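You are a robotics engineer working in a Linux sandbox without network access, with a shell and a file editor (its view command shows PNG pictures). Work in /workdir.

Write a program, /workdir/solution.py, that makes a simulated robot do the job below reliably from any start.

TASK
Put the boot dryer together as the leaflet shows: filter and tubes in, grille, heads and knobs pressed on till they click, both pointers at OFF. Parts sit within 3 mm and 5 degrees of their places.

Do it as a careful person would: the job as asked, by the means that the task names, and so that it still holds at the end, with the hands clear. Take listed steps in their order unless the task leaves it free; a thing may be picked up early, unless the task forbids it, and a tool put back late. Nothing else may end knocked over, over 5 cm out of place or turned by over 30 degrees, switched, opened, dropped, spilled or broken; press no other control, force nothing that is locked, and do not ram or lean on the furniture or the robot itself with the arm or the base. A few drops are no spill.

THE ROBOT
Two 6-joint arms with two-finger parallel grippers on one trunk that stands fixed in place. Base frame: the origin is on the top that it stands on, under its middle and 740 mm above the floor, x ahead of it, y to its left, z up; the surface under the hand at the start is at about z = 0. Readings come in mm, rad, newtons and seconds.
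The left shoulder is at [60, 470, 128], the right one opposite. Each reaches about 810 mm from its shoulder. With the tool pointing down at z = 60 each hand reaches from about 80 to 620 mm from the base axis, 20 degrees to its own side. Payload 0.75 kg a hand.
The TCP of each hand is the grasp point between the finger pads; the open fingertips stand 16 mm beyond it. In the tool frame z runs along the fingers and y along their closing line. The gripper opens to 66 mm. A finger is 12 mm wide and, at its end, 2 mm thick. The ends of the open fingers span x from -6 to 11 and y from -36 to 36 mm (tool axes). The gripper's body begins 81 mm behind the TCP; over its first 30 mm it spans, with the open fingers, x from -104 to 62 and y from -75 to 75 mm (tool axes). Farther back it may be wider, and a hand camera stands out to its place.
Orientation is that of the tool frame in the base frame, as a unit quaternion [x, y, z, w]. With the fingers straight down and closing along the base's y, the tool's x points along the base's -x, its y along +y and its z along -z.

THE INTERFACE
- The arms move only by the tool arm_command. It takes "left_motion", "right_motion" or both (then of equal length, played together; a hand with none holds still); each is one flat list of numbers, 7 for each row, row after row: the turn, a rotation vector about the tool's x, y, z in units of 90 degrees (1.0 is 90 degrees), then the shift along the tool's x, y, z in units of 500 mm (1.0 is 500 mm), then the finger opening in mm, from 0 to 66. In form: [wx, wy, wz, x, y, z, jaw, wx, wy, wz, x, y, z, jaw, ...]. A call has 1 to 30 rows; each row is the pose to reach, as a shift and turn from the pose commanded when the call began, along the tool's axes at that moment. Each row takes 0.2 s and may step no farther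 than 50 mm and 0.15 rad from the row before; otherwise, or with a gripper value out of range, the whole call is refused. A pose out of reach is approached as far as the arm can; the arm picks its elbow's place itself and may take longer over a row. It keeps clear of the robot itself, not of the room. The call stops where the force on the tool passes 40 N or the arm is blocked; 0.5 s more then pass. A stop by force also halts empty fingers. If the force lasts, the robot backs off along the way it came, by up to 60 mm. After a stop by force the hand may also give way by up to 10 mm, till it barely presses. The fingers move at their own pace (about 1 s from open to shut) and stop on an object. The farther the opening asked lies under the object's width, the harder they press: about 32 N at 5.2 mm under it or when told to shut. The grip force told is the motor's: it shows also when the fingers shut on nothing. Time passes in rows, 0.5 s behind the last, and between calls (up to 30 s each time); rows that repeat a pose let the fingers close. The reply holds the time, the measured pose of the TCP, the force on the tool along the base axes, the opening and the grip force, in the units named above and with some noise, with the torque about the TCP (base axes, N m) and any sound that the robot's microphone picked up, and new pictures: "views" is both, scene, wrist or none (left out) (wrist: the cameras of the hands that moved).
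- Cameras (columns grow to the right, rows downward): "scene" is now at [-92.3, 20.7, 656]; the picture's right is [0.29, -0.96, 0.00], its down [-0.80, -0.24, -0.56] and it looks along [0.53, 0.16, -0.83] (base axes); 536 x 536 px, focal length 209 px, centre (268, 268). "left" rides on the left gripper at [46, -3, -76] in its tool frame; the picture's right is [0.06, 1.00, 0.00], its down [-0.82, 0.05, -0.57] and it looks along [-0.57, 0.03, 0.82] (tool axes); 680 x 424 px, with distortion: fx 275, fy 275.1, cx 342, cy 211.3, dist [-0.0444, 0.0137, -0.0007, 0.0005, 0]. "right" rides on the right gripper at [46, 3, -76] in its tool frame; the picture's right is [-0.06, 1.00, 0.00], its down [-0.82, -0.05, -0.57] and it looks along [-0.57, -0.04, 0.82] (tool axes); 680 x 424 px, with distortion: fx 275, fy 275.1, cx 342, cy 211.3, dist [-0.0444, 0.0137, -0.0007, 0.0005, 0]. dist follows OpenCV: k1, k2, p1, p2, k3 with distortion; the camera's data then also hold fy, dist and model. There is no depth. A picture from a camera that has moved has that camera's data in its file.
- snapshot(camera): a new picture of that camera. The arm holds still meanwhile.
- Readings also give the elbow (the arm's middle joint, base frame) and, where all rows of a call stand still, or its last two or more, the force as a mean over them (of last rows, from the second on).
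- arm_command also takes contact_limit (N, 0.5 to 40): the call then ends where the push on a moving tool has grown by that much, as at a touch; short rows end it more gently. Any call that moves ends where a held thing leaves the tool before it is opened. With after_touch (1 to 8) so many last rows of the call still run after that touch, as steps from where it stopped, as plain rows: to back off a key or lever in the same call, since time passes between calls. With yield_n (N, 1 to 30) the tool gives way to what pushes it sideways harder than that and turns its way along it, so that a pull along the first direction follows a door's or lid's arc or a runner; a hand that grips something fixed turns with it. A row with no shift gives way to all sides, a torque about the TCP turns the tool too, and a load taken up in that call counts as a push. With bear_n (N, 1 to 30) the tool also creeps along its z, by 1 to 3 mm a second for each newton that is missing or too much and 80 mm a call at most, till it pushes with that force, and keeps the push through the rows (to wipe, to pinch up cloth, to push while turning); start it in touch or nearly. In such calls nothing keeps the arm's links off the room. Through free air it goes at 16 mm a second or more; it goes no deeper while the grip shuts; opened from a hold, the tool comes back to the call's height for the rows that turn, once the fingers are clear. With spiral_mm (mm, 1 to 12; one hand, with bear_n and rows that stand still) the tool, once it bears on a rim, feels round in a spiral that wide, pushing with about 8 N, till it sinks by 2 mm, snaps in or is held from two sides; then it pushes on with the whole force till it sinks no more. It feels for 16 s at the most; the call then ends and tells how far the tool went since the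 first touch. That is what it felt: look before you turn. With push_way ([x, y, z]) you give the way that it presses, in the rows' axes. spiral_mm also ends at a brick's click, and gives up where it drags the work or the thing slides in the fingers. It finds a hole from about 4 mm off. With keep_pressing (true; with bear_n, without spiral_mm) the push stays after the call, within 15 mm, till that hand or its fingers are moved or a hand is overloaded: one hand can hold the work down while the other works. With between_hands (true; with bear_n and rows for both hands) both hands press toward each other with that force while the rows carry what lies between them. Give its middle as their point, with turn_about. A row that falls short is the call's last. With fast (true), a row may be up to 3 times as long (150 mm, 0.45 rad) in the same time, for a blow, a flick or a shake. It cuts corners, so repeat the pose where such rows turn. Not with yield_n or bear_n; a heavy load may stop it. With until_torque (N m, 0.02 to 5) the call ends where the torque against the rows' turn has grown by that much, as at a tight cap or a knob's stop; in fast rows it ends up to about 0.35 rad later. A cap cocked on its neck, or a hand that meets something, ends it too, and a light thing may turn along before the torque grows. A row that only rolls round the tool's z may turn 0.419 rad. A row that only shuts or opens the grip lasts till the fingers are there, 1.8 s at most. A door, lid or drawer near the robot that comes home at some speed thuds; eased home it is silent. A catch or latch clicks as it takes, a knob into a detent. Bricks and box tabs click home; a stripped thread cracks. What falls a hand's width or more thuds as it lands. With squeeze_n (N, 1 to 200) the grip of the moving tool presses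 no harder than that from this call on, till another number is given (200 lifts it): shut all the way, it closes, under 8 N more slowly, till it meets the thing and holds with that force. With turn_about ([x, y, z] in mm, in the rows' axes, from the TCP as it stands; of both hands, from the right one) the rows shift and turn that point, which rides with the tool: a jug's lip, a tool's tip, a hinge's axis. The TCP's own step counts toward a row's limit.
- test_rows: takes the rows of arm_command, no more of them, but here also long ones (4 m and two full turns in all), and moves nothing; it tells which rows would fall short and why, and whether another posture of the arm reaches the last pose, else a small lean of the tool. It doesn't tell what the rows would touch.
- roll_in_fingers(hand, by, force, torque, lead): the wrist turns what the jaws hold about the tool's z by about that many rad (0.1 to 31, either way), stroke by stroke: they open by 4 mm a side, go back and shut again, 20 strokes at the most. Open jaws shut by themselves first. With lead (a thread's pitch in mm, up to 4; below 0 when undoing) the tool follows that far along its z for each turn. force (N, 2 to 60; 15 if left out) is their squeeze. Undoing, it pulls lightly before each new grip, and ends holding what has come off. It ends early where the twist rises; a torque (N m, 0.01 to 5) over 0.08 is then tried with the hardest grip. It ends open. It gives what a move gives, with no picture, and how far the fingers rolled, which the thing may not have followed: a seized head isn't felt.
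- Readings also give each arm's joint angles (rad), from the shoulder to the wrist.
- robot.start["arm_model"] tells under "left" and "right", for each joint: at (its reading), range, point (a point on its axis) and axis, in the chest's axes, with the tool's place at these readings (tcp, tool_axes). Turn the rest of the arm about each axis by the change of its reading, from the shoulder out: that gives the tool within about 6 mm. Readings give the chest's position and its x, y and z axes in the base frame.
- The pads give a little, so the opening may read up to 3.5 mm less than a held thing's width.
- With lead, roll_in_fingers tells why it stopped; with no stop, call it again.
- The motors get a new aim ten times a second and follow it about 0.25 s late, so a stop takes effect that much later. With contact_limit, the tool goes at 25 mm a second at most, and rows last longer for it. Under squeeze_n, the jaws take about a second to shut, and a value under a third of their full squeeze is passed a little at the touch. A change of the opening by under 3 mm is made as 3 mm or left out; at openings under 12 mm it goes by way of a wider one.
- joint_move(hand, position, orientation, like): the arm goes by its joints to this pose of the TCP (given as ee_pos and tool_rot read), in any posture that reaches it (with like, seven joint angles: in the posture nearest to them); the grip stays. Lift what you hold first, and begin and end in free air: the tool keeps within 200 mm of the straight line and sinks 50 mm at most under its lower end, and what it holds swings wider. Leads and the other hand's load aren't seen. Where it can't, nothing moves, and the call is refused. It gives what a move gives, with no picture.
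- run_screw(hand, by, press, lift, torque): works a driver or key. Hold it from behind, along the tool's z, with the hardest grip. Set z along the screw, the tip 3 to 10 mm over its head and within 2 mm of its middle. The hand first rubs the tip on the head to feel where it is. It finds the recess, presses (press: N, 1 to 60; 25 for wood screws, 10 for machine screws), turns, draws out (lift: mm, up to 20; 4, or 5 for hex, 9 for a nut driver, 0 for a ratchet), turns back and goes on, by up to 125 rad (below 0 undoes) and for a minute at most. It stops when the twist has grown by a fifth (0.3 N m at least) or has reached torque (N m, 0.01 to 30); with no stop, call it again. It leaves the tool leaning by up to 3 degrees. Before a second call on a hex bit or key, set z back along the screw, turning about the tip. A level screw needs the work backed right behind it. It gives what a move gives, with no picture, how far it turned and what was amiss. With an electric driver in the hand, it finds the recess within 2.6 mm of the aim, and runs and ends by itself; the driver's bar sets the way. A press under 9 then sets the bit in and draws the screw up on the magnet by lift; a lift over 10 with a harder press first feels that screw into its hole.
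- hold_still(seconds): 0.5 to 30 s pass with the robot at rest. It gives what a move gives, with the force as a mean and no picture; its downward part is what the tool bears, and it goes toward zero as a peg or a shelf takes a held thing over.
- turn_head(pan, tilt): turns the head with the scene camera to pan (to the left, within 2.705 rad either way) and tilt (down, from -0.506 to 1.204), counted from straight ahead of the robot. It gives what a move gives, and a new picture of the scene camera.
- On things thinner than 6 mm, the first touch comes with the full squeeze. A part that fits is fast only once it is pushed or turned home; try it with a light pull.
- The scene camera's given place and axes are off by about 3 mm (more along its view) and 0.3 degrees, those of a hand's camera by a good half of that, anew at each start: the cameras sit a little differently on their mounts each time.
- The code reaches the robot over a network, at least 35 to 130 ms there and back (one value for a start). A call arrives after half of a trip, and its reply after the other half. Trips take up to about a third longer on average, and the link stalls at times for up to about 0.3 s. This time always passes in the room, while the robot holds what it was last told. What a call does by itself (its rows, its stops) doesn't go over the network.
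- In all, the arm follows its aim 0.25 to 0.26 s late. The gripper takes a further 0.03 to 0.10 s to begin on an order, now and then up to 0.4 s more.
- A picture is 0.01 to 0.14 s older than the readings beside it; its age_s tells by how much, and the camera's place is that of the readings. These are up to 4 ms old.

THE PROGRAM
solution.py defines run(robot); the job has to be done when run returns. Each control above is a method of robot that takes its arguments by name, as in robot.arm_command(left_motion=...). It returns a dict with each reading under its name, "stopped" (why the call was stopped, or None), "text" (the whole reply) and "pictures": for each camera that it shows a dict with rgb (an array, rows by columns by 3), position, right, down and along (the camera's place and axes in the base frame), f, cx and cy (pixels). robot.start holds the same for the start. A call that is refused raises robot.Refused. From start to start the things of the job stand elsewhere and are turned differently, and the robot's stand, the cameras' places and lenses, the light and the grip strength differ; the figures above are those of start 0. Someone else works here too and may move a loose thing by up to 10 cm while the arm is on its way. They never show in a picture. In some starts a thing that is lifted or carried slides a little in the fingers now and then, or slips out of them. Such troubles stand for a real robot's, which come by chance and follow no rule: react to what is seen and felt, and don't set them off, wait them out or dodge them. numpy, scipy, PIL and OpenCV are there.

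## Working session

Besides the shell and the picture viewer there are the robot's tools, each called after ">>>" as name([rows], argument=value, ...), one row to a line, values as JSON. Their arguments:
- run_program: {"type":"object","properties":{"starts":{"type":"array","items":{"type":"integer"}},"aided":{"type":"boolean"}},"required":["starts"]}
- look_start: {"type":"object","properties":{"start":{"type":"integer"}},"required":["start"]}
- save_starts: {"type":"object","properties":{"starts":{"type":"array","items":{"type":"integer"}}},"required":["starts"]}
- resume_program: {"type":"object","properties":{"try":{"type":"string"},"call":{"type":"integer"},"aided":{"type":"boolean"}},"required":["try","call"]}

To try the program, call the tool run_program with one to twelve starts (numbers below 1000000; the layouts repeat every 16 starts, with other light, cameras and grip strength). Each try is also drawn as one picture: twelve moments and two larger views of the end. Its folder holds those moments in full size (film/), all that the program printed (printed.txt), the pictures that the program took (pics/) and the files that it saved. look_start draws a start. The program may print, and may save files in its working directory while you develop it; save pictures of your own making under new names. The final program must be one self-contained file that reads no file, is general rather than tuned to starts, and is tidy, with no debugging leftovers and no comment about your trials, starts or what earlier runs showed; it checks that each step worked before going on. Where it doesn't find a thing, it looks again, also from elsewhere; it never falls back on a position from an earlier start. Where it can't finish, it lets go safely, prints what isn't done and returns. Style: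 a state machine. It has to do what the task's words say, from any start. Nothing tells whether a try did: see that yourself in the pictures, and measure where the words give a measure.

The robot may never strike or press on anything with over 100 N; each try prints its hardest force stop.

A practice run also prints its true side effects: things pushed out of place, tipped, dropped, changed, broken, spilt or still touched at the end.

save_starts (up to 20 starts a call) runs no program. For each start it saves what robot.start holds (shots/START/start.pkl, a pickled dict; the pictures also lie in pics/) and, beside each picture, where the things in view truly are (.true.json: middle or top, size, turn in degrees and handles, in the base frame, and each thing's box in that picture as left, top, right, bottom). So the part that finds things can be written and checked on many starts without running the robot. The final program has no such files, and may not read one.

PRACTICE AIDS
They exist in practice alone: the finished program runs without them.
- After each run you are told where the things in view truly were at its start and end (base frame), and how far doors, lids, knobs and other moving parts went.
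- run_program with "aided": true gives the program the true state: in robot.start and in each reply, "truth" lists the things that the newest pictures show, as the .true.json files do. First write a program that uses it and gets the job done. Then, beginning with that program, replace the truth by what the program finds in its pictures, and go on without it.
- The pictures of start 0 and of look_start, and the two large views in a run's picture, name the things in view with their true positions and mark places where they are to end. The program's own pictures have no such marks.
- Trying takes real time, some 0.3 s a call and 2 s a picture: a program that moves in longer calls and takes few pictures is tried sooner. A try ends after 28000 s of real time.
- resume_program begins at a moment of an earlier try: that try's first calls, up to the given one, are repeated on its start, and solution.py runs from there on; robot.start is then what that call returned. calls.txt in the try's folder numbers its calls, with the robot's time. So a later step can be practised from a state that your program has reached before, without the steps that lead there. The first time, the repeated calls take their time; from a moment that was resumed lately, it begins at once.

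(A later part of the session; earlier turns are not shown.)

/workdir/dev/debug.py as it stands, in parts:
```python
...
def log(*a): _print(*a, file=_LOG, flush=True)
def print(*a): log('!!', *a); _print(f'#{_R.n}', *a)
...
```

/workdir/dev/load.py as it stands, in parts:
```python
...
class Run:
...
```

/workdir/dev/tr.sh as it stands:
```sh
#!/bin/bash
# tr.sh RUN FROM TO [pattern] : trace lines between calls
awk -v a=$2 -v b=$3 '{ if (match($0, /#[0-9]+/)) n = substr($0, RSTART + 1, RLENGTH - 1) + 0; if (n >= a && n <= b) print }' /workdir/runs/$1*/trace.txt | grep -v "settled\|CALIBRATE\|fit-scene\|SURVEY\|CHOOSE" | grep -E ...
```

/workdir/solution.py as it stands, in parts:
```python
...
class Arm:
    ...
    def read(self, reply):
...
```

```bash
cd /workdir; python dev/release.py 019; W=170 dev/tr.sh 019_start46 385 445 | grep -v "fit boot\|fit glove" | head -64
```

```text
019_start40  | g h0 t0 | g h0 t1 | b h0 t0 | b h0 t0
019_start41  | g h1 t1 | g h1 t2 | b h0 t0 | b h0 t1
019_start42  | g h0 t1 | g h2 t1 | b h0 t1 | b h1 t0
019_start43  | g h2 t1 | g h1 t0 | b h0 t0 | b h0 t1
019_start44  | g h0 t0 | g h0 t1 | b h0 t1 | b h0 t1
019_start45  | g h1 t0 | g h1 t3 | b h0 t0 | b h0 t0
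019_start46  | g h1 t1 | g h1 t0 | b h0 t0 | b h0 t1 B[2 1] M5 | g h1 t2
019_start47  | g h0 t0 | g h0 t0 | b h0 t1 | b h1 t0
 #385 push 14 h=-1.0 off [-3.2 0.7] F [-4.8 6.2 3.7] gap 27.0
 #386 push 18 h=-1.1 off [-2.5 1. ] F [ 4.4 -4.1 15.9] gap 27.0
 #387 push 21 h=-1.2 off [-2.8 2. ] F [ 0.1 -0.1 14.6] gap 27.0
 #388 push 24 h=-1.3 off [-3.3 3.7] F [-1.5 1.5 16.2] gap 27.0
#391 VERIFY
 #392 fit dryer base: m=1.00 n=29 s=0.25 d=[-0.6 1.9 0. ] [0.3 0.1 0. ]
 RESULT boot tube@[446.7 58. 147. ] lean 1 yaw -18.7 rel [-0.9 0.4 -1.5] survey turn 72.7 truth [446.0, 53.0, 149.0] yaw -5.0 tilt 0
 lost glove tube@[409.5 242.5 120.9] lean 0 yaw 29.0
 lost glove tube@[403.5 -5.5 121. ] lean 0 yaw -79.7
#394 SEARCH
 #397 fit dryer base: m=0.67 n=377 s=0.34 d=[-0.9 1.9 -0. ] [ 0.2 0. -0.2]
 #399 fit dryer base: m=0.73 n=156 s=0.39 d=[-0.1 2.1 -0. ] [ 0.2 -0. -0. ]
 #401 fit dryer base: m=0.82 n=399 s=0.41 d=[ 1.1 0.6 -0.1] [-0. -0. -0.1]
 #404 fit dryer base: none
 #406 fit dryer base: m=0.88 n=368 s=0.46 d=[1.6 2.5 0.6] [ 0.3 -0.2 -0.1]
 #410 fit dryer base: m=0.68 n=50 s=0.35 d=[-1.5 1.5 1.4] [ 0. 0.2 -0. ]
 #412 fit dryer base: none
 #414 fit dryer base: m=0.79 n=294 s=0.39 d=[ 0.9 4.2 -1.5] [ 0.2 -0.1 -0.2]
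 #416 fit dryer base: m=0.99 n=95 s=0.53 d=[-0.4 0.1 0. ] [-0. 0.1 -0.1]
 #419 fit dryer base: m=0.94 n=166 s=0.47 d=[0.5 1.5 0.7] [ 0.1 0. -0.1]
 #420 search ['glove tube', 'glove tube'] 1.15 
 glove tube@[342.1 7.2 81.5] lean 90 yaw 31.2 r=1.16 truth [341.0, 1.0, 81.0] yaw 122.0 tilt 90
 #420 search ['glove tube'] 1.15
 #420 search ['glove tube'] 0.95
#420 APPROACH right glove tube@[342.1 7.2 81.5] lean 90 yaw 31.2 tilt 37 aside=False
#425 TAKE
#432 LIFT
 pads in part [-0.4 1.1 80.9] gap 29.2 glove tube@[342.7 7.8 124. ] lean 90 yaw -104.4 truth [342.0, 2.0, 124.0] yaw 121.0 tilt 90
#434 CARRY
 pads in part [-0.8 1.1 81.2] gap 29.2 glove tube@[403.9 -2.6 190.1] lean 1 yaw 52.7 truth [402.0, -9.0, 190.0] yaw -94.0 tilt 2
 #437 fit dryer base: m=0.93 n=176 s=0.52 d=[-0.9 0.6 0.3] [0. 0.1 0. ]
#437 ALIGN
 pads in part [-0.8 1.1 81.1] gap 29.2 glove tube@[402.6 -4.1 156. ] lean 0 yaw 52.4 truth [401.0, -11.0, 156.0] yaw -94.0 tilt 0
 #440 fit dryer base: m=0.96 n=72 s=0.51 d=[-0.5 0.2 0.1] [-0.1 -0.1 -0. ]
#445 PRESS
```

```bash
cd /workdir; W=170 dev/tr.sh 019_start46 345 385 | head -64; python - <<'EOF'
import sys; sys.path.insert(0,'/workdir/dev')
from load import *
R = Run('019_start46')
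for n in list(range(340, 395)):
    T = R.log[n][2].get('truth') or []
    if 'pictures' in R.log[n][2] and R.log[n][2]['pictures']: print(n, list(R.log[n][2]['pictures']), [(o['name'][:7], list(map(int, o['centre'])), o['tilt']) for o in T if 'tube' in o['name'] or 'dryer' in o['name']])
EOF
```

```text
 #347 fit boot tube: m=0.78 n=316 s=0.38 d=[-0.2 0.4 0.1] [ 0.1 0. -0. ]
 #347 fit boot tube: m=0.77 n=316 s=0.38 d=[-0.3 0.4 0.1] [ 0.1 0. -0. ]
 pads in part [ 0.5 2.4 110.4] gap 38.1 boot tube@[445.4 56.1 175.6] lean 0 yaw -19.1 truth [444.0, 51.0, 176.0] yaw -18.0 tilt 0
 #347 fit dryer base: m=0.91 n=76 s=0.36 d=[-0.1 -0.2 0.1] [-0. 0. -0.]
#350 PRESS
 #351 push 0 h=19.1 off [-0.4 1.1] F [ 6.1 -7.7 2.6] gap 38.1
 #352 push 0 h=16.1 off [0. 0.4] F [ 6.6 -6.9 2.3] gap 38.1
 #353 push 0 h=14.2 off [0.1 0.6] F [ 4.8 -6.9 1.7] gap 38.1
 #354 push 0 h=12.7 off [0.2 0.5] F [ 5.2 -6.5 1.8] gap 38.1
 #355 push 0 h=12.3 off [0.2 0.5] F [ 4.7 -6.2 1.7] gap 38.1
 #356 push 4 h=11.2 off [-0.1 0.7] F [ 5.3 -5.6 2.2] gap 38.1
 #357 push 2 h=11.2 off [-0.1 0.8] F [ 3.8 -6.4 2.3] gap 38.1
 #358 push 6 h=6.5 off [-1. 1.7] F [ 1.2 -3. -1.1] gap 38.1
 #359 push 1 h=5.8 off [-1. 1.3] F [ 4.2 -5.2 2.1] gap 38.1
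 #360 push 5 h=0.6 off [-1.7 1.5] F [ 5.2 -6.2 2.2] gap 38.1
 #361 push 0 h=0.4 off [-1.2 1.2] F [ 3.6 -4.6 1.8] gap 38.1
 #362 push 4 h=0.4 off [-0.8 0.9] F [ 1.1 -2.3 1.2] gap 38.1
 #363 push 7 h=0.4 off [-0.9 0.9] F [-0.6 -0.2 2.9] gap 38.1
 #364 push 10 h=0.4 off [-1.1 1.1] F [ 1.6 -0.9 5.6] gap 38.1
 #365 push 14 h=0.4 off [-1.6 1.2] F [ 2.8 -4.1 11.4] gap 38.1
 #367 fit boot tube: m=0.70 n=311 s=0.39 d=[ 1.8 -0.9 0.1] [-0.5 -1. 0. ]
 #367 fit boot tube: m=0.70 n=311 s=0.39 d=[ 1.8 -0.9 0.1] [-0.5 -1. 0. ]
 pads in part [ 0.7 2.3 110.4] gap 38.1 boot tube@[444.2 59.2 148.9] lean 1 yaw -18.7 truth [443.0, 54.0, 149.0] yaw -18.0 tilt 1
 #367 fit dryer base: m=0.83 n=111 s=0.36 d=[-0.1 0.1 -0.1] [-0. 0. -0.]
#370 VERIFY
 #371 fit dryer base: m=0.92 n=132 s=0.38 d=[0.2 1.6 0. ] [ 0.3 -0.1 -0.2]
 #371 fit boot tube: m=0.87 n=364 s=0.46 d=[0.5 0.2 4.8] [-0.7 -1. 0. ]
 RESULT boot tube@[444.7 59.1 153.2] lean 1 yaw -18.7 rel [-0. 0.6 4.7] tamp turn 72.7 truth [446.0, 49.0, 151.0] yaw -38.0 tilt 3
#371 TAMP
 #376 push 0 h=4.9 off [-0.9 -1.3] F [ 7.3 -8.3 4.1] gap 27.0
 #377 push 0 h=3.3 off [-1.5 -0.7] F [ 7.6 -9. 4.7] gap 27.0
 #378 push 0 h=2.1 off [-1. -1.5] F [ 7.4 -9.5 3.4] gap 27.0
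 #379 push 0 h=0.4 off [-1.3 -1. ] F [ 2.5 -3. -0.6] gap 27.0
 #380 push 0 h=-0.7 off [-0.9 -1.7] F [ 8.2 -8.2 5. ] gap 27.0
 #381 push 0 h=-0.8 off [-1. -1.7] F [ 6.5 -8. 5.2] gap 27.0
 #382 push 4 h=-0.9 off [-2.8 0.3] F [-3. 4.5 -3.1] gap 27.0
 #383 push 7 h=-1.4 off [-2.7 0.6] F [ 4.6 -5.6 8.9] gap 27.0
 #384 push 10 h=-1.4 off [-2.2 -0.4] F [ 5.8 -6.5 12.3] gap 27.0
 #385 push 14 h=-1.0 off [-3.2 0.7] F [-4.8 6.2 3.7] gap 27.0
341 ['left'] [('dryer b', [400, 113, 44], 0), ('boot tu', [447, 172, 149], 0), ('boot tu', [448, 337, 124], 1), ('glove t', [403, -11, 121], 0), ('glove t', [407, 237, 121], 0)]
344 ['left'] [('dryer b', [400, 113, 44], 0), ('boot tu', [447, 172, 149], 0), ('boot tu', [444, 111, 224], 0), ('glove t', [403, -11, 121], 0), ('glove t', [407, 237, 121], 0)]
347 ['left'] [('dryer b', [400, 113, 44], 0), ('boot tu', [447, 172, 149], 0), ('boot tu', [444, 51, 176], 0), ('glove t', [403, -11, 121], 0), ('glove t', [407, 237, 121], 0)]
367 ['left'] [('dryer b', [400, 113, 44], 0), ('boot tu', [447, 172, 149], 0), ('boot tu', [443, 54, 149], 1), ('glove t', [403, -11, 121], 0), ('glove t', [407, 237, 121], 0)]
371 ['left'] [('dryer b', [402, 114, 44], 0), ('boot tu', [442, 152, 159], 17), ('boot tu', [446, 49, 151], 3), ('glove t', [339, 1, 81], 90), ('glove t', [512, 218, 16], 90)]
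392 ['left'] [('dryer b', [402, 114, 44], 0), ('boot tu', [442, 151, 159], 17), ('boot tu', [446, 53, 149], 0), ('glove t', [341, 1, 81], 90), ('glove t', [512, 218, 16], 90)]
394 ['scene'] [('dryer b', [402, 114, 44], 0), ('boot tu', [442, 151, 159], 17), ('boot tu', [446, 53, 149], 0), ('glove t', [341, 1, 81], 90), ('glove t', [512, 218, 16], 90)]
```

```bash
cd /workdir; cat > dev/jump.py <<'EOF'
import sys; sys.path.insert(0,'/workdir/dev')
from load import *
name, a, b = sys.argv[1], int(sys.argv[2]), int(sys.argv[3]); R = Run(name)
for n in range(a, b):
    c, kw, r = R.log[n]; T = r.get('truth') or []
    s = next((k[:-7] for k in kw if 'motion' in k), None)
    print(n, c[:4], r.get('clock'), *([len(kw[s + '_motion']) // 7, kw[s + '_motion'][-1], r[s + '_ee_pos'], 'F', r[s + '_contact_force'], r[s + '_finger_gap'], r[s + '_gripper_force']] if s else []), [(*map(int, o['centre']), o['tilt']) for o in T if ('tube' in o['name'] and o['centre'][1] < 260) or 'dryer' in o['name']], [l for l in r['text'].split('\n') if 'heard' in l])
EOF
python dev/jump.py 019_start46 364 372; python dev/jump.py 018_start35 305 312; python dev/release.py 012 013 014 015 016 017 018 | grep "B\[\|M"
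```

```text
364 arm_ 521.1 3 0.0 [438.0, 58.0, 185.2] F [1.6, -0.9, 5.6] 38.1 30.1 [(400, 113, 44, 0), (447, 172, 149, 0), (443, 54, 149, 1), (403, -11, 121, 0), (407, 237, 121, 0)] []
365 arm_ 522.4 3 0.0 [437.8, 58.1, 185.2] F [2.8, -4.1, 11.4] 38.1 29.2 [(400, 113, 44, 0), (447, 172, 149, 0), (443, 54, 149, 1), (403, -11, 121, 0), (407, 237, 121, 0)] []
366 arm_ 523.6 3 0.0 [437.9, 57.9, 185.2] F [-2.3, 3.2, -1.1] 38.1 30.0 [(400, 113, 44, 0), (447, 172, 149, 0), (443, 54, 149, 1), (403, -11, 121, 0), (407, 237, 121, 0)] []
367 snap None [(400, 113, 44, 0), (447, 172, 149, 0), (443, 54, 149, 1), (403, -11, 121, 0), (407, 237, 121, 0)] []
368 arm_ 525.4 2 0.0 [437.8, 57.7, 185.3] F [-2.7, 0.9, -1.2] 38.1 30.1 [(400, 113, 44, 0), (447, 172, 149, 0), (443, 53, 149, 1), (403, -11, 121, 0), (407, 237, 121, 0)] []
369 arm_ 526.6 1 66.0 [438.1, 57.5, 184.7] F [-5.0, 5.7, -3.0] 65.9 0.1 [(401, 113, 44, 0), (447, 172, 149, 0), (446, 50, 149, 2), (332, -3, 82, 90), (497, 249, 82, 96)] []
370 arm_ 528.7 7 66.0 [423.8, 67.9, 227.8] F [-0.2, -0.7, -2.4] 65.9 0.0 [(402, 114, 44, 0), (443, 161, 165, 9), (445, 53, 152, 0), (338, 1, 82, 91), (512, 218, 16, 90)] []
371 snap None [(402, 114, 44, 0), (442, 152, 159, 17), (446, 49, 151, 3), (339, 1, 81, 90), (512, 218, 16, 90)] []
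305 arm_ 496.4 3 0.0 [411.9, -76.6, 131.0] F [2.3, -3.8, 6.4] 29.1 32.7 [(409, 42, 44, 0), (403, 245, 83, 0), (413, -80, 122, 3), (413, 166, 121, 0)] []
306 arm_ 497.7 3 0.0 [411.8, -76.4, 130.9] F [2.8, -6.6, 10.7] 29.1 33.1 [(409, 42, 44, 0), (403, 245, 83, 0), (413, -80, 122, 3), (413, 166, 121, 0)] []
307 arm_ 499.5 6 0.0 [411.8, -76.6, 131.0] F [-3.8, 2.6, -0.9] 29.1 32.7 [(409, 42, 44, 0), (403, 245, 83, 0), (413, -80, 122, 3), (413, 166, 121, 0)] []
308 arm_ 500.9 1 66.0 [411.6, -77.0, 131.5] F [-0.3, 0.1, -0.5] 66.0 0.0 [(408, 41, 44, 0), (403, 245, 83, 0), (413, -82, 121, 0), (411, 165, 122, 1)] []
309 arm_ 502.8 6 66.0 [393.7, -50.6, 168.7] F [3.5, -6.6, -0.4] 66.0 0.1 [(407, 41, 44, 0), (403, 245, 83, 0), (395, -31, 81, 90), (411, 165, 121, 0)] []
310 arm_ 503.6 1 66.0 [393.6, -50.4, 168.8] F [3.6, -6.4, -0.4] 66.0 0.1 [(407, 41, 44, 0), (403, 245, 83, 0), (395, -31, 81, 90), (411, 165, 121, 0)] []
311 snap None [(407, 41, 44, 0), (403, 245, 83, 0), (395, -31, 81, 90), (411, 165, 121, 0)] []
014_start26  | g h0 t1 | g h3 t3 B[-1  2]
015_start30  | g h34 t5 M113 | b h-60 t5 M9 | b h-66 t2Traceback (most recent call last):
  File "/workdir/dev/release.py", line 4, in <module>
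    log = pickle.load(open(d + '/log.pkl', 'rb'))[0]; gap = {'left': 66, 'right': 66}; out = ''
                      ~~~~^^^^^^^^^^^^^^^^^^^^^^
FileNotFoundError: [Errno 2] No such file or directory: '/workdir/runs/016_start0/log.pkl'
```

```bash
cd /workdir; cp solution.py /tmp/solution_dev19.py; cat > dev/rel_exp.py <<'EOF'
import numpy as np
from scipy.spatial.transform import Rotation
SIDE, WIDTH = 'left', 40
def run(robot):
    r = robot.start; rng = np.random.default_rng(SEED)
    R = Rotation.from_quat(r[SIDE + '_tool_rot']).as_matrix(); p0 = np.array(r[SIDE + '_ee_pos'])
    def go(d, jaw, n=1, **k):
        t = R.T @ np.array(d, float) / 500
        return robot.arm_command(**{SIDE + '_motion': [float(v) for v in [0, 0, 0, *t, jaw] * n]}, **k)
    def T(r): return np.array([(*o['centre'], o['tilt']) for o in r['truth'] if 'dryer' in o['name'] or ('tube' in o['name'])])
    BODY
EOF
python - <<'EOF'
s = open('/workdir/dev/rel_exp.py').read().replace('SEED', '1').replace('BODY', '''print(T(r).tolist())
    r = go((0, 0, 0), 66); print(r['clock'], T(r).tolist())
    for i in range(8):
        r = robot.hold_still(seconds=0.5); print(r['clock'], T(r).tolist())''')
open('/workdir/solution.py', 'w').write(s)
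EOF
```

```text
(no output)
```

>>> resume_program(try="019_start46", call=368, aided=true)

```text
start 46: the program ran to its end; ended at 536 s after 9 calls; force stops 0; side effects: none; picture: runs/020_start46/film.png
truly, at the start (base frame, mm): dryer base middle [400.0, 113.0, 44.0], turned -91.0 degrees; air filter middle [146.0, 269.0, 11.0], turned -97.0 degrees; boot tube middle [339.0, 413.0, 83.0], turned 56.0 degrees; boot tube middle [449.0, 338.0, 83.0], turned 1.0 degrees; glove tube middle [271.0, 383.0, 55.0], turned 73.0 degrees; glove tube middle [227.0, 198.0, 55.0], turned 58.0 degrees; filter grille middle [256.0, 80.0, 14.0], turned 88.0 degrees; heat knob middle [98.0, -40.0, 11.0], turned 77.0 degrees; timer knob middle [165.0, -117.0, 11.0], turned -167.0 degrees; boot head middle [78.0, 184.0, 25.0], turned -8.0 degrees; boot head middle [35.0, 273.0, 25.0], turned -93.0 degrees; glove head middle [214.0, -53.0, 23.0], turned 14.0 degrees; glove head middle [124.0, 84.0, 23.0], turned -157.0 degrees
truly, at the end (base frame, mm): dryer base middle [404.0, 110.0, 44.0], turned -92.0 degrees; boot tube middle [450.0, 159.0, 159.0], turned 55.0 degrees; boot tube middle [447.0, 49.0, 149.0], turned -42.0 degrees; glove tube middle [350.0, 3.0, 82.0], turned 122.0 degrees; filter grille middle [368.0, 111.0, 80.0], turned 57.0 degrees; heat knob middle [360.0, 180.0, 77.0], turned -93.0 degrees; timer knob middle [356.0, 44.0, 77.0], turned -90.0 degrees; boot head middle [78.0, 184.0, 25.0], turned -8.0 degrees; boot head middle [35.0, 273.0, 25.0], turned -93.0 degrees; glove head middle [214.0, -53.0, 23.0], turned 14.0 degrees; glove head middle [124.0, 84.0, 23.0], turned -157.0 degrees; leaflet middle [621.0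, 84.0, 133.0], turned -92.0 degrees
[[400.0, 113.0, 44.0, 0.0], [447.0, 172.0, 149.0, 0.0], [443.0, 53.0, 149.0, 1.0], [403.0, -11.0, 121.0, 0.0], [407.0, 237.0, 121.0, 0.0]]
526.6 [[401.0, 113.0, 44.0, 0.0], [447.0, 172.0, 149.0, 0.0], [445.0, 50.0, 149.0, 2.0], [332.0, -3.0, 82.0, 90.0], [494.0, 249.0, 83.0, 97.0]]
527.8 [[402.0, 114.0, 44.0, 0.0], [446.0, 173.0, 149.0, 2.0], [446.0, 49.0, 149.0, 3.0], [335.0, -1.0, 81.0, 90.0], [512.0, 218.0, 16.0, 90.0]]
528.9 [[402.0, 113.0, 44.0, 0.0], [443.0, 159.0, 160.0, 11.0], [444.0, 53.0, 150.0, 2.0], [339.0, 1.0, 82.0, 90.0], [512.0, 218.0, 16.0, 90.0]]
530.0 [[404.0, 112.0, 44.0, 0.0], [451.0, 173.0, 149.0, 2.0], [444.0, 50.0, 149.0, 1.0], [347.0, 2.0, 83.0, 88.0], [514.0, 218.0, 16.0, 90.0]]
531.1 [[404.0, 110.0, 44.0, 0.0], [450.0, 159.0, 159.0, 7.0], [447.0, 49.0, 149.0, 0.0], [350.0, 3.0, 82.0, 90.0], [514.0, 218.0, 16.0, 90.0]]
532.2 [[404.0, 110.0, 44.0, 0.0], [450.0, 159.0, 159.0, 7.0], [447.0, 49.0, 149.0, 0.0], [350.0, 3.0, 82.0, 90.0], [514.0, 218.0, 16.0, 90.0]]
533.3 [[404.0, 110.0, 44.0, 0.0], [450.0, 159.0, 159.0, 7.0], [447.0, 49.0, 149.0, 0.0], [350.0, 3.0, 82.0, 90.0], [514.0, 218.0, 16.0, 90.0]]
534.5 [[404.0, 110.0, 44.0, 0.0], [450.0, 159.0, 159.0, 7.0], [447.0, 49.0, 149.0, 0.0], [350.0, 3.0, 82.0, 90.0], [514.0, 218.0, 16.0, 90.0]]
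535.6 [[404.0, 110.0, 44.0, 0.0], [450.0, 159.0, 159.0, 7.0], [447.0, 49.0, 149.0, 0.0], [350.0, 3.0, 82.0, 90.0], [514.0, 218.0, 16.0, 90.0]]
```

```bash
cd /workdir; cat > dev/rel_make.py <<'EOF'
import sys
body = open(sys.argv[1]).read().strip().replace('\n', '\n    ')
open('/workdir/solution.py', 'w').write(open('/workdir/dev/rel_exp.py').read().replace('SEED', sys.argv[2] if len(sys.argv) > 2 else '1').replace('BODY', body))
EOF
cat > /tmp/b.py <<'EOF'
T0 = T(r); home = np.zeros(3); out = []
for i in range(60):
    pre = T(r); r = go((0, 0, 0), 66); A = T(r); r = robot.hold_still(seconds=0.5); B = T(r)
    shaken = np.abs(np.delete(np.array([A, B]) - pre, 2, 1)).max()
    out.append(f"{(pre[2] - T0[2] * (1, 1, 1, 0)).astype(int).tolist()}{'' if shaken == 0 else ' S%d' % shaken}".replace(' ', ''))
    if shaken > 8: break
    r = go((0, 0, 0), 0)
    d = np.r_[rng.normal(0, 2.5, 2), 0] - (np.array(r[SIDE + '_ee_pos']) - p0) * (1, 1, 1); r = go(d, 0, 2)
print(' '.join(out))
EOF
sed -i '1i r = robot.hold_still(seconds=0.7)' /tmp/b.py; python dev/rel_make.py /tmp/b.py
```

```text
(no output)
```

>>> resume_program(try="019_start46", call=368, aided=true)

```text
start 46: the program ran to its end; ended at 530 s after 3 calls; force stops 0; side effects: none; picture: runs/021_start46/film.png
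truly, at the start (base frame, mm): dryer base middle [400.0, 113.0, 44.0], turned -91.0 degrees; air filter middle [146.0, 269.0, 11.0], turned -97.0 degrees; boot tube middle [339.0, 413.0, 83.0], turned 56.0 degrees; boot tube middle [449.0, 338.0, 83.0], turned 1.0 degrees; glove tube middle [271.0, 383.0, 55.0], turned 73.0 degrees; glove tube middle [227.0, 198.0, 55.0], turned 58.0 degrees; filter grille middle [256.0, 80.0, 14.0], turned 88.0 degrees; heat knob middle [98.0, -40.0, 11.0], turned 77.0 degrees; timer knob middle [165.0, -117.0, 11.0], turned -167.0 degrees; boot head middle [78.0, 184.0, 25.0], turned -8.0 degrees; boot head middle [35.0, 273.0, 25.0], turned -93.0 degrees; glove head middle [214.0, -53.0, 23.0], turned 14.0 degrees; glove head middle [124.0, 84.0, 23.0], turned -157.0 degrees
truly, at the end (base frame, mm): dryer base middle [401.0, 113.0, 44.0], turned -91.0 degrees; boot tube middle [447.0, 172.0, 149.0], turned 33.0 degrees; boot tube middle [428.0, 51.0, 160.0], turned -23.0 degrees; glove tube middle [363.0, -187.0, 16.0], turned 65.0 degrees; glove tube middle [393.0, 171.0, 82.0], turned -163.0 degrees; filter grille middle [365.0, 113.0, 80.0], turned 58.0 degrees; heat knob middle [356.0, 181.0, 77.0], turned -92.0 degrees; timer knob middle [354.0, 45.0, 77.0], turned -89.0 degrees; boot head middle [78.0, 184.0, 25.0], turned -8.0 degrees; boot head middle [35.0, 273.0, 25.0], turned -93.0 degrees; glove head middle [214.0, -53.0, 23.0], turned 14.0 degrees; glove head middle [124.0, 84.0, 23.0], turned -157.0 degrees; leaflet middle [621.0, 84.0, 133.0], turned -92.0 degrees
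[0,0,0,1]S172
```

```bash
cd /workdir; cat > /tmp/b.py <<'EOF'
def show(tag, r): print(tag, r[SIDE + '_finger_gap'], r[SIDE + '_gripper_force'], (T(r) - T0 * (1, 1, 1, 0)).astype(int).tolist())
T0 = T(r)
for s in (12, 5, 2, 1):
    r = go((0, 0, 0), 0, 4, squeeze_n=s); show(s, r)
for j in (41, 44, 50, 66):
    r = go((0, 0, 0), j, 3); show(j, r)
r = robot.hold_still(seconds=1); show('end', r)
EOF
python dev/rel_make.py /tmp/b.py
```

```text
(no output)
```

>>> resume_program(try="019_start46", call=368, aided=true)

```text
start 46: the program ran to its end; ended at 538 s after 9 calls; force stops 0; side effects: none; picture: runs/022_start46/film.png
truly, at the start (base frame, mm): dryer base middle [400.0, 113.0, 44.0], turned -91.0 degrees; air filter middle [146.0, 269.0, 11.0], turned -97.0 degrees; boot tube middle [339.0, 413.0, 83.0], turned 56.0 degrees; boot tube middle [449.0, 338.0, 83.0], turned 1.0 degrees; glove tube middle [271.0, 383.0, 55.0], turned 73.0 degrees; glove tube middle [227.0, 198.0, 55.0], turned 58.0 degrees; filter grille middle [256.0, 80.0, 14.0], turned 88.0 degrees; heat knob middle [98.0, -40.0, 11.0], turned 77.0 degrees; timer knob middle [165.0, -117.0, 11.0], turned -167.0 degrees; boot head middle [78.0, 184.0, 25.0], turned -8.0 degrees; boot head middle [35.0, 273.0, 25.0], turned -93.0 degrees; glove head middle [214.0, -53.0, 23.0], turned 14.0 degrees; glove head middle [124.0, 84.0, 23.0], turned -157.0 degrees
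truly, at the end (base frame, mm): dryer base middle [400.0, 113.0, 44.0], turned -91.0 degrees; air filter middle [365.0, 113.0, 77.0], turned 170.0 degrees; boot tube middle [447.0, 172.0, 149.0], turned 37.0 degrees; boot tube middle [444.0, 52.0, 149.0], turned -18.0 degrees; glove tube middle [403.0, -11.0, 121.0], turned -7.0 degrees; glove tube middle [407.0, 237.0, 121.0], turned 88.0 degrees; filter grille middle [364.0, 114.0, 80.0], turned 57.0 degrees; heat knob middle [355.0, 182.0, 77.0], turned -92.0 degrees; timer knob middle [353.0, 46.0, 77.0], turned -90.0 degrees; boot head middle [78.0, 184.0, 25.0], turned -8.0 degrees; boot head middle [35.0, 273.0, 25.0], turned -93.0 degrees; glove head middle [214.0, -53.0, 23.0], turned 14.0 degrees; glove head middle [124.0, 84.0, 23.0], turned -157.0 degrees; leaflet middle [621.0, 84.0, 133.0], turned -92.0 degrees
12 38.5 13.0 [[0, 0, 0, 0], [0, 0, 0, 0], [0, 0, 0, 1], [0, 0, 0, 0], [0, 0, 0, 0]]
5 38.9 6.4 [[0, 0, 0, 0], [0, 0, 0, 0], [0, 0, 0, 1], [0, 0, 0, 0], [0, 0, 0, 0]]
2 39.2 3.7 [[0, 0, 0, 0], [0, 0, 0, 0], [0, 0, 0, 1], [0, 0, 0, 0], [0, 0, 0, 0]]
1 39.2 3.7 [[0, 0, 0, 0], [0, 0, 0, 0], [0, 0, 0, 1], [0, 0, 0, 0], [0, 0, 0, 0]]
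41 40.3 0.0 [[0, 0, 0, 0], [0, 0, 0, 0], [1, -1, 0, 0], [0, 0, 0, 0], [0, 0, 0, 0]]
44 44.4 0.1 [[0, 0, 0, 0], [0, 0, 0, 0], [1, -1, 0, 0], [0, 0, 0, 0], [0, 0, 0, 0]]
50 50.3 0.1 [[0, 0, 0, 0], [0, 0, 0, 0], [1, -1, 0, 0], [0, 0, 0, 0], [0, 0, 0, 0]]
66 65.9 0.1 [[0, 0, 0, 0], [0, 0, 0, 0], [1, -1, 0, 0], [0, 0, 0, 0], [0, 0, 0, 0]]
end 65.9 0.0 [[0, 0, 0, 0], [0, 0, 0, 0], [1, -1, 0, 0], [0, 0, 0, 0], [0, 0, 0, 0]]
```

```bash
cd /workdir; cat > /tmp/b.py <<'EOF'
def me(r): return min(T(r)[1:], key=lambda o: np.linalg.norm(o[:3] - (444, 52, 149)))
go((0, 0, 0), 0, 4, squeeze_n=2); go((0, 0, 0), 41, 3); r = go((0, 0, 0), 50, 2, squeeze_n=200)
stat = {k: [] for k in MODES}; home = me(r); b0 = T(r)[0]
for i in range(N):
    mode = MODES[rng.integers(len(MODES))]; off = (T(r)[0] - b0)[:3]
    go(p0 + off - r[SIDE + '_ee_pos'], 50, 1); r = go((0, 0, 0), 0)
    r = go(np.r_[rng.normal(0, 3.5, 2), rng.uniform(-2, 5)], 0, 2); pre = T(r); m0 = me(r)
    if mode == 'B': go((0, 0, 0), 41.2, 3)
    if mode == 'C': go((0, 0, 0), 0, 3, squeeze_n=2); go((0, 0, 0), 42, 3, squeeze_n=200)
    if mode == 'D': go((0, 0, 0), 41.2, 3); go((0, 0, 0), 44.5, 3)
    r = go((0, 0, 0), 66); A = T(r); m1 = me(r)
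    r = robot.hold_still(seconds=0.5); B = T(r); m2 = me(r)
    base = np.abs(B[0] - pre[0]).max(); others = np.sort(np.abs(B - pre)[:, :3].max(1))[-2] if len(B) == len(pre) else 99
    bad = int(others > 1 or m1[3] > 1 or m2[3] > 0)
    stat[mode].append((m0[3], m0[2] - 149, bad))
    if bad:
        print(i, mode, 'pre', (m0 - home).astype(int), 'then', (m1 - home).astype(int), (m2 - home).astype(int), 'base', base, 'others', others)
        r = robot.hold_still(seconds=6)
        if me(r)[3] > 3 or abs(me(r)[2] - 149) > 2: break
for k, v in stat.items():
    v = np.reshape(v, (-1, 3)); print(k, len(v), 'bad', v[:, 2].sum(), 'tilts', np.bincount(v[:, 0].astype(int)), 'h', np.bincount(v[:, 1].clip(0).astype(int)))
EOF
sed -i '1i MODES, N = "AB", 150' /tmp/b.py; python dev/rel_make.py /tmp/b.py 1
```

```text
(no output)
```

>>> resume_program(try="019_start46", call=368, aided=true)

```text
start 46: the program ran to its end; ended at 1592 s after 829 calls; force stops 0; side effects: none; picture: runs/023_start46/film.png
truly, at the start (base frame, mm): dryer base middle [400.0, 113.0, 44.0], turned -91.0 degrees; air filter middle [146.0, 269.0, 11.0], turned -97.0 degrees; boot tube middle [339.0, 413.0, 83.0], turned 56.0 degrees; boot tube middle [449.0, 338.0, 83.0], turned 1.0 degrees; glove tube middle [271.0, 383.0, 55.0], turned 73.0 degrees; glove tube middle [227.0, 198.0, 55.0], turned 58.0 degrees; filter grille middle [256.0, 80.0, 14.0], turned 88.0 degrees; heat knob middle [98.0, -40.0, 11.0], turned 77.0 degrees; timer knob middle [165.0, -117.0, 11.0], turned -167.0 degrees; boot head middle [78.0, 184.0, 25.0], turned -8.0 degrees; boot head middle [35.0, 273.0, 25.0], turned -93.0 degrees; glove head middle [214.0, -53.0, 23.0], turned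 14.0 degrees; glove head middle [124.0, 84.0, 23.0], turned -157.0 degrees
truly, at the end (base frame, mm): dryer base middle [398.0, 109.0, 44.0], turned -92.0 degrees; boot tube middle [520.0, 212.0, 20.0], turned 177.0 degrees; boot tube middle [442.0, 48.0, 149.0], turned 60.0 degrees; glove tube middle [256.0, -74.0, 16.0], turned -167.0 degrees; glove tube middle [585.0, 418.0, 16.0], turned -11.0 degrees; filter grille middle [362.0, 111.0, 80.0], turned 56.0 degrees; heat knob middle [355.0, 179.0, 77.0], turned -93.0 degrees; timer knob middle [350.0, 43.0, 77.0], turned -91.0 degrees; boot head middle [78.0, 184.0, 25.0], turned -8.0 degrees; boot head middle [35.0, 273.0, 25.0], turned -93.0 degrees; glove head middle [214.0, -53.0, 23.0], turned 14.0 degrees; glove head middle [124.0, 84.0, 23.0], turned -157.0 degrees; leaflet middle [624.0, 83.0, 133.0], turned -93.0 degrees
8 B pre [-3  2  0  2] then [ 1 -1  0  1] [ 3 -4  1  3] base 3.0 others 5.0
23 B pre [ 4 -5 10  1] then [ 1 -4  0  0] [ 1 -4  0  0] base 2.0 others 2.0
50 A pre [ 0 -2  0  2] then [-1 -7  0  1] [-1 -6  0  0] base 1.0 others 3.0
115 B pre [ 2 -8  0  2] then [-3 -5  0  0] [-3 -5  0  0] base 3.0 others 3.0
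A 78 bad 1.0 tilts [18 28 15 16  1] h [43  8  2  7  6  1  2  2  4  0  1  1  0  0  1]
B 72 bad 3.0 tilts [14 26 18 13  1] h [52  4  2  3  3  2  3  1  1  0  1]
```

```bash
cd /workdir; cat > /tmp/b.py <<'EOF'
MODES, N = "AS", 400
def me(r): return min(T(r)[1:], key=lambda o: np.linalg.norm(o[:3] - (444, 52, 149)))
go((0, 0, 0), 0, 4, squeeze_n=2); go((0, 0, 0), 41, 3); r = go((0, 0, 0), 50, 2, squeeze_n=200)
stat = {k: [] for k in MODES}; b0 = T(r)[0]; home = me(r); Y = R[:, 1] * (1, 1, 0); X = np.cross(Y, (0, 0, 1))
for i in range(N):
    mode = MODES[rng.integers(len(MODES))]; off = (T(r)[0] - b0)[:3]
    go(p0 + off - r[SIDE + '_ee_pos'] + (0, 0, 3), 50, 1); r = go((0, 0, 0), 0)
    r = go(np.r_[rng.normal(0, 3.5, 2), rng.uniform(-5, 1)], 0, 2); m00 = me(r)
    if mode == 'S':
        go((0, 0, 0), 0, 2, squeeze_n=2); t = R.T @ (0, 0, -22) / 500
        r = robot.arm_command(left_motion=[float(v) for k in range(1, 7) for v in [0, 0, 0, *(t * k / 6), 0]])
    pre = T(r); m0 = me(r)
    r = go((0, 0, 0), 66, squeeze_n=200); A = T(r); m1 = me(r)
    r = robot.hold_still(seconds=0.5); B = T(r); m2 = me(r)
    base = np.abs(B[0] - pre[0]).sum(); bad = int(base > 1 or m1[3] > 1 or m2[3] > 0 or np.abs(m2 - m1).sum() > 1)
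    stat[mode].append((m00[3], m0[3], bad, m1[3] > 0))
    if bad:
        d = (m0 - home)[:3] - (pre[0] - b0)[:3]
        print(i, mode, 'xyh', np.round([d @ X, d @ Y, d[2]], 1), 'tilts', m0[3], m1[3], m2[3], 'base', base)
        r = robot.hold_still(seconds=6)
        if me(r)[3] > 3 or abs(me(r)[2] - 149) > 2: break
for k, v in stat.items():
    v = np.reshape(v, (-1, 4)); print(k, len(v), 'bad', v[:, 2].sum(), 'rocking', v[:, 3].sum(), 'tilts', np.bincount(v[:, 0].astype(int)), np.bincount(v[:, 1].astype(int)))
EOF
python dev/rel_make.py /tmp/b.py 2
```

```text
(no output)
```

>>> resume_program(try="019_start46", call=368, aided=true)

```text
start 46: the program ran to its end; ended at 656 s after 95 calls; force stops 0; side effects: none; picture: runs/024_start46/film.png
truly, at the start (base frame, mm): dryer base middle [400.0, 113.0, 44.0], turned -91.0 degrees; air filter middle [146.0, 269.0, 11.0], turned -97.0 degrees; boot tube middle [339.0, 413.0, 83.0], turned 56.0 degrees; boot tube middle [449.0, 338.0, 83.0], turned 1.0 degrees; glove tube middle [271.0, 383.0, 55.0], turned 73.0 degrees; glove tube middle [227.0, 198.0, 55.0], turned 58.0 degrees; filter grille middle [256.0, 80.0, 14.0], turned 88.0 degrees; heat knob middle [98.0, -40.0, 11.0], turned 77.0 degrees; timer knob middle [165.0, -117.0, 11.0], turned -167.0 degrees; boot head middle [78.0, 184.0, 25.0], turned -8.0 degrees; boot head middle [35.0, 273.0, 25.0], turned -93.0 degrees; glove head middle [214.0, -53.0, 23.0], turned 14.0 degrees; glove head middle [124.0, 84.0, 23.0], turned -157.0 degrees
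truly, at the end (base frame, mm): dryer base middle [399.0, 113.0, 44.0], turned -91.0 degrees; air filter middle [364.0, 113.0, 77.0], turned 170.0 degrees; boot tube middle [145.0, 314.0, 20.0], turned 144.0 degrees; boot tube middle [439.0, 62.0, 158.0], turned -62.0 degrees; glove tube middle [402.0, -11.0, 121.0], turned -8.0 degrees; glove tube middle [406.0, 237.0, 121.0], turned 87.0 degrees; filter grille middle [363.0, 114.0, 80.0], turned 57.0 degrees; heat knob middle [355.0, 182.0, 77.0], turned -92.0 degrees; timer knob middle [352.0, 46.0, 77.0], turned -90.0 degrees; boot head middle [78.0, 184.0, 25.0], turned -8.0 degrees; boot head middle [29.0, 271.0, 25.0], turned -96.0 degrees; glove head middle [214.0, -53.0, 23.0], turned 14.0 degrees; glove head middle [124.0, 84.0, 23.0], turned -157.0 degrees; leaflet middle [621.0, 84.0, 133.0], turned -92.0 degrees
14 S xyh [ 1.9 -1.2  0. ] tilts 2.0 8.0 8.0 base 1.0
A 7 bad 0.0 rocking 0.0 tilts [1 4 2] [1 4 2]
S 8 bad 1.0 rocking 1.0 tilts [1 5 1 1] [7 0 1]
```

```bash
cd /workdir; sed -i 's/MODES, N = "AS", 400/MODES, N = "S", 250/; s/rng.normal(0, 3.5, 2)/rng.normal(0, 2.5, 2)/' /tmp/b.py; python dev/rel_make.py /tmp/b.py 3
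```

```text
(no output)
```

>>> resume_program(try="019_start46", call=368, aided=true)

```text
start 46: the program ran to its end; ended at 2900 s after 1756 calls; force stops 0; side effects: none; picture: runs/025_start46/film.png
truly, at the start (base frame, mm): dryer base middle [400.0, 113.0, 44.0], turned -91.0 degrees; air filter middle [146.0, 269.0, 11.0], turned -97.0 degrees; boot tube middle [339.0, 413.0, 83.0], turned 56.0 degrees; boot tube middle [449.0, 338.0, 83.0], turned 1.0 degrees; glove tube middle [271.0, 383.0, 55.0], turned 73.0 degrees; glove tube middle [227.0, 198.0, 55.0], turned 58.0 degrees; filter grille middle [256.0, 80.0, 14.0], turned 88.0 degrees; heat knob middle [98.0, -40.0, 11.0], turned 77.0 degrees; timer knob middle [165.0, -117.0, 11.0], turned -167.0 degrees; boot head middle [78.0, 184.0, 25.0], turned -8.0 degrees; boot head middle [35.0, 273.0, 25.0], turned -93.0 degrees; glove head middle [214.0, -53.0, 23.0], turned 14.0 degrees; glove head middle [124.0, 84.0, 23.0], turned -157.0 degrees
truly, at the end (base frame, mm): dryer base middle [403.0, 112.0, 44.0], turned -91.0 degrees; boot tube middle [449.0, 171.0, 149.0], turned 25.0 degrees; boot tube middle [510.0, -34.0, 20.0], turned 2.0 degrees; glove tube middle [331.0, -15.0, 81.0], turned -69.0 degrees; glove tube middle [336.0, 226.0, 81.0], turned 61.0 degrees; filter grille middle [367.0, 112.0, 80.0], turned 57.0 degrees; heat knob middle [358.0, 180.0, 77.0], turned -92.0 degrees; timer knob middle [356.0, 44.0, 77.0], turned -90.0 degrees; boot head middle [78.0, 184.0, 25.0], turned -8.0 degrees; boot head middle [35.0, 273.0, 25.0], turned -93.0 degrees; glove head middle [214.0, -53.0, 23.0], turned 14.0 degrees; glove head middle [124.0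, 84.0, 23.0], turned -157.0 degrees; leaflet middle [624.0, 85.0, 133.0], turned -92.0 degrees
28 S xyh [4.  1.1 1. ] tilts 3.0 7.0 0.0 base 1.0
30 S xyh [3.1 0.6 0. ] tilts 3.0 2.0 1.0 base 4.0
32 S xyh [ 3.2 -1.6  1. ] tilts 3.0 27.0 0.0 base 1.0
S 250 bad 3.0 rocking 3.0 tilts [226  11   8   5] [240   4   3   3]
```

```bash
cd /workdir; ls; wc -l src/*.py; cat dev/build.sh
```

```text
dev
pics
runs
shots
solution.py
src
start0
   156 src/a_geometry.py
   175 src/b_shapes.py
   230 src/c_vision.py
   284 src/d_finding.py
   237 src/e_arm.py
   257 src/f_plan.py
   158 src/g_bench.py
   570 src/h_job.py
  2067 total
#!/bin/bash
# build.sh [dev|final]
cd /workdir
if [ "$1" = final ]; then cat src/*.py > solution.py; else cat src/*.py $2 dev/debug.py > solution.py; fi
python3 -c "import solution"
```

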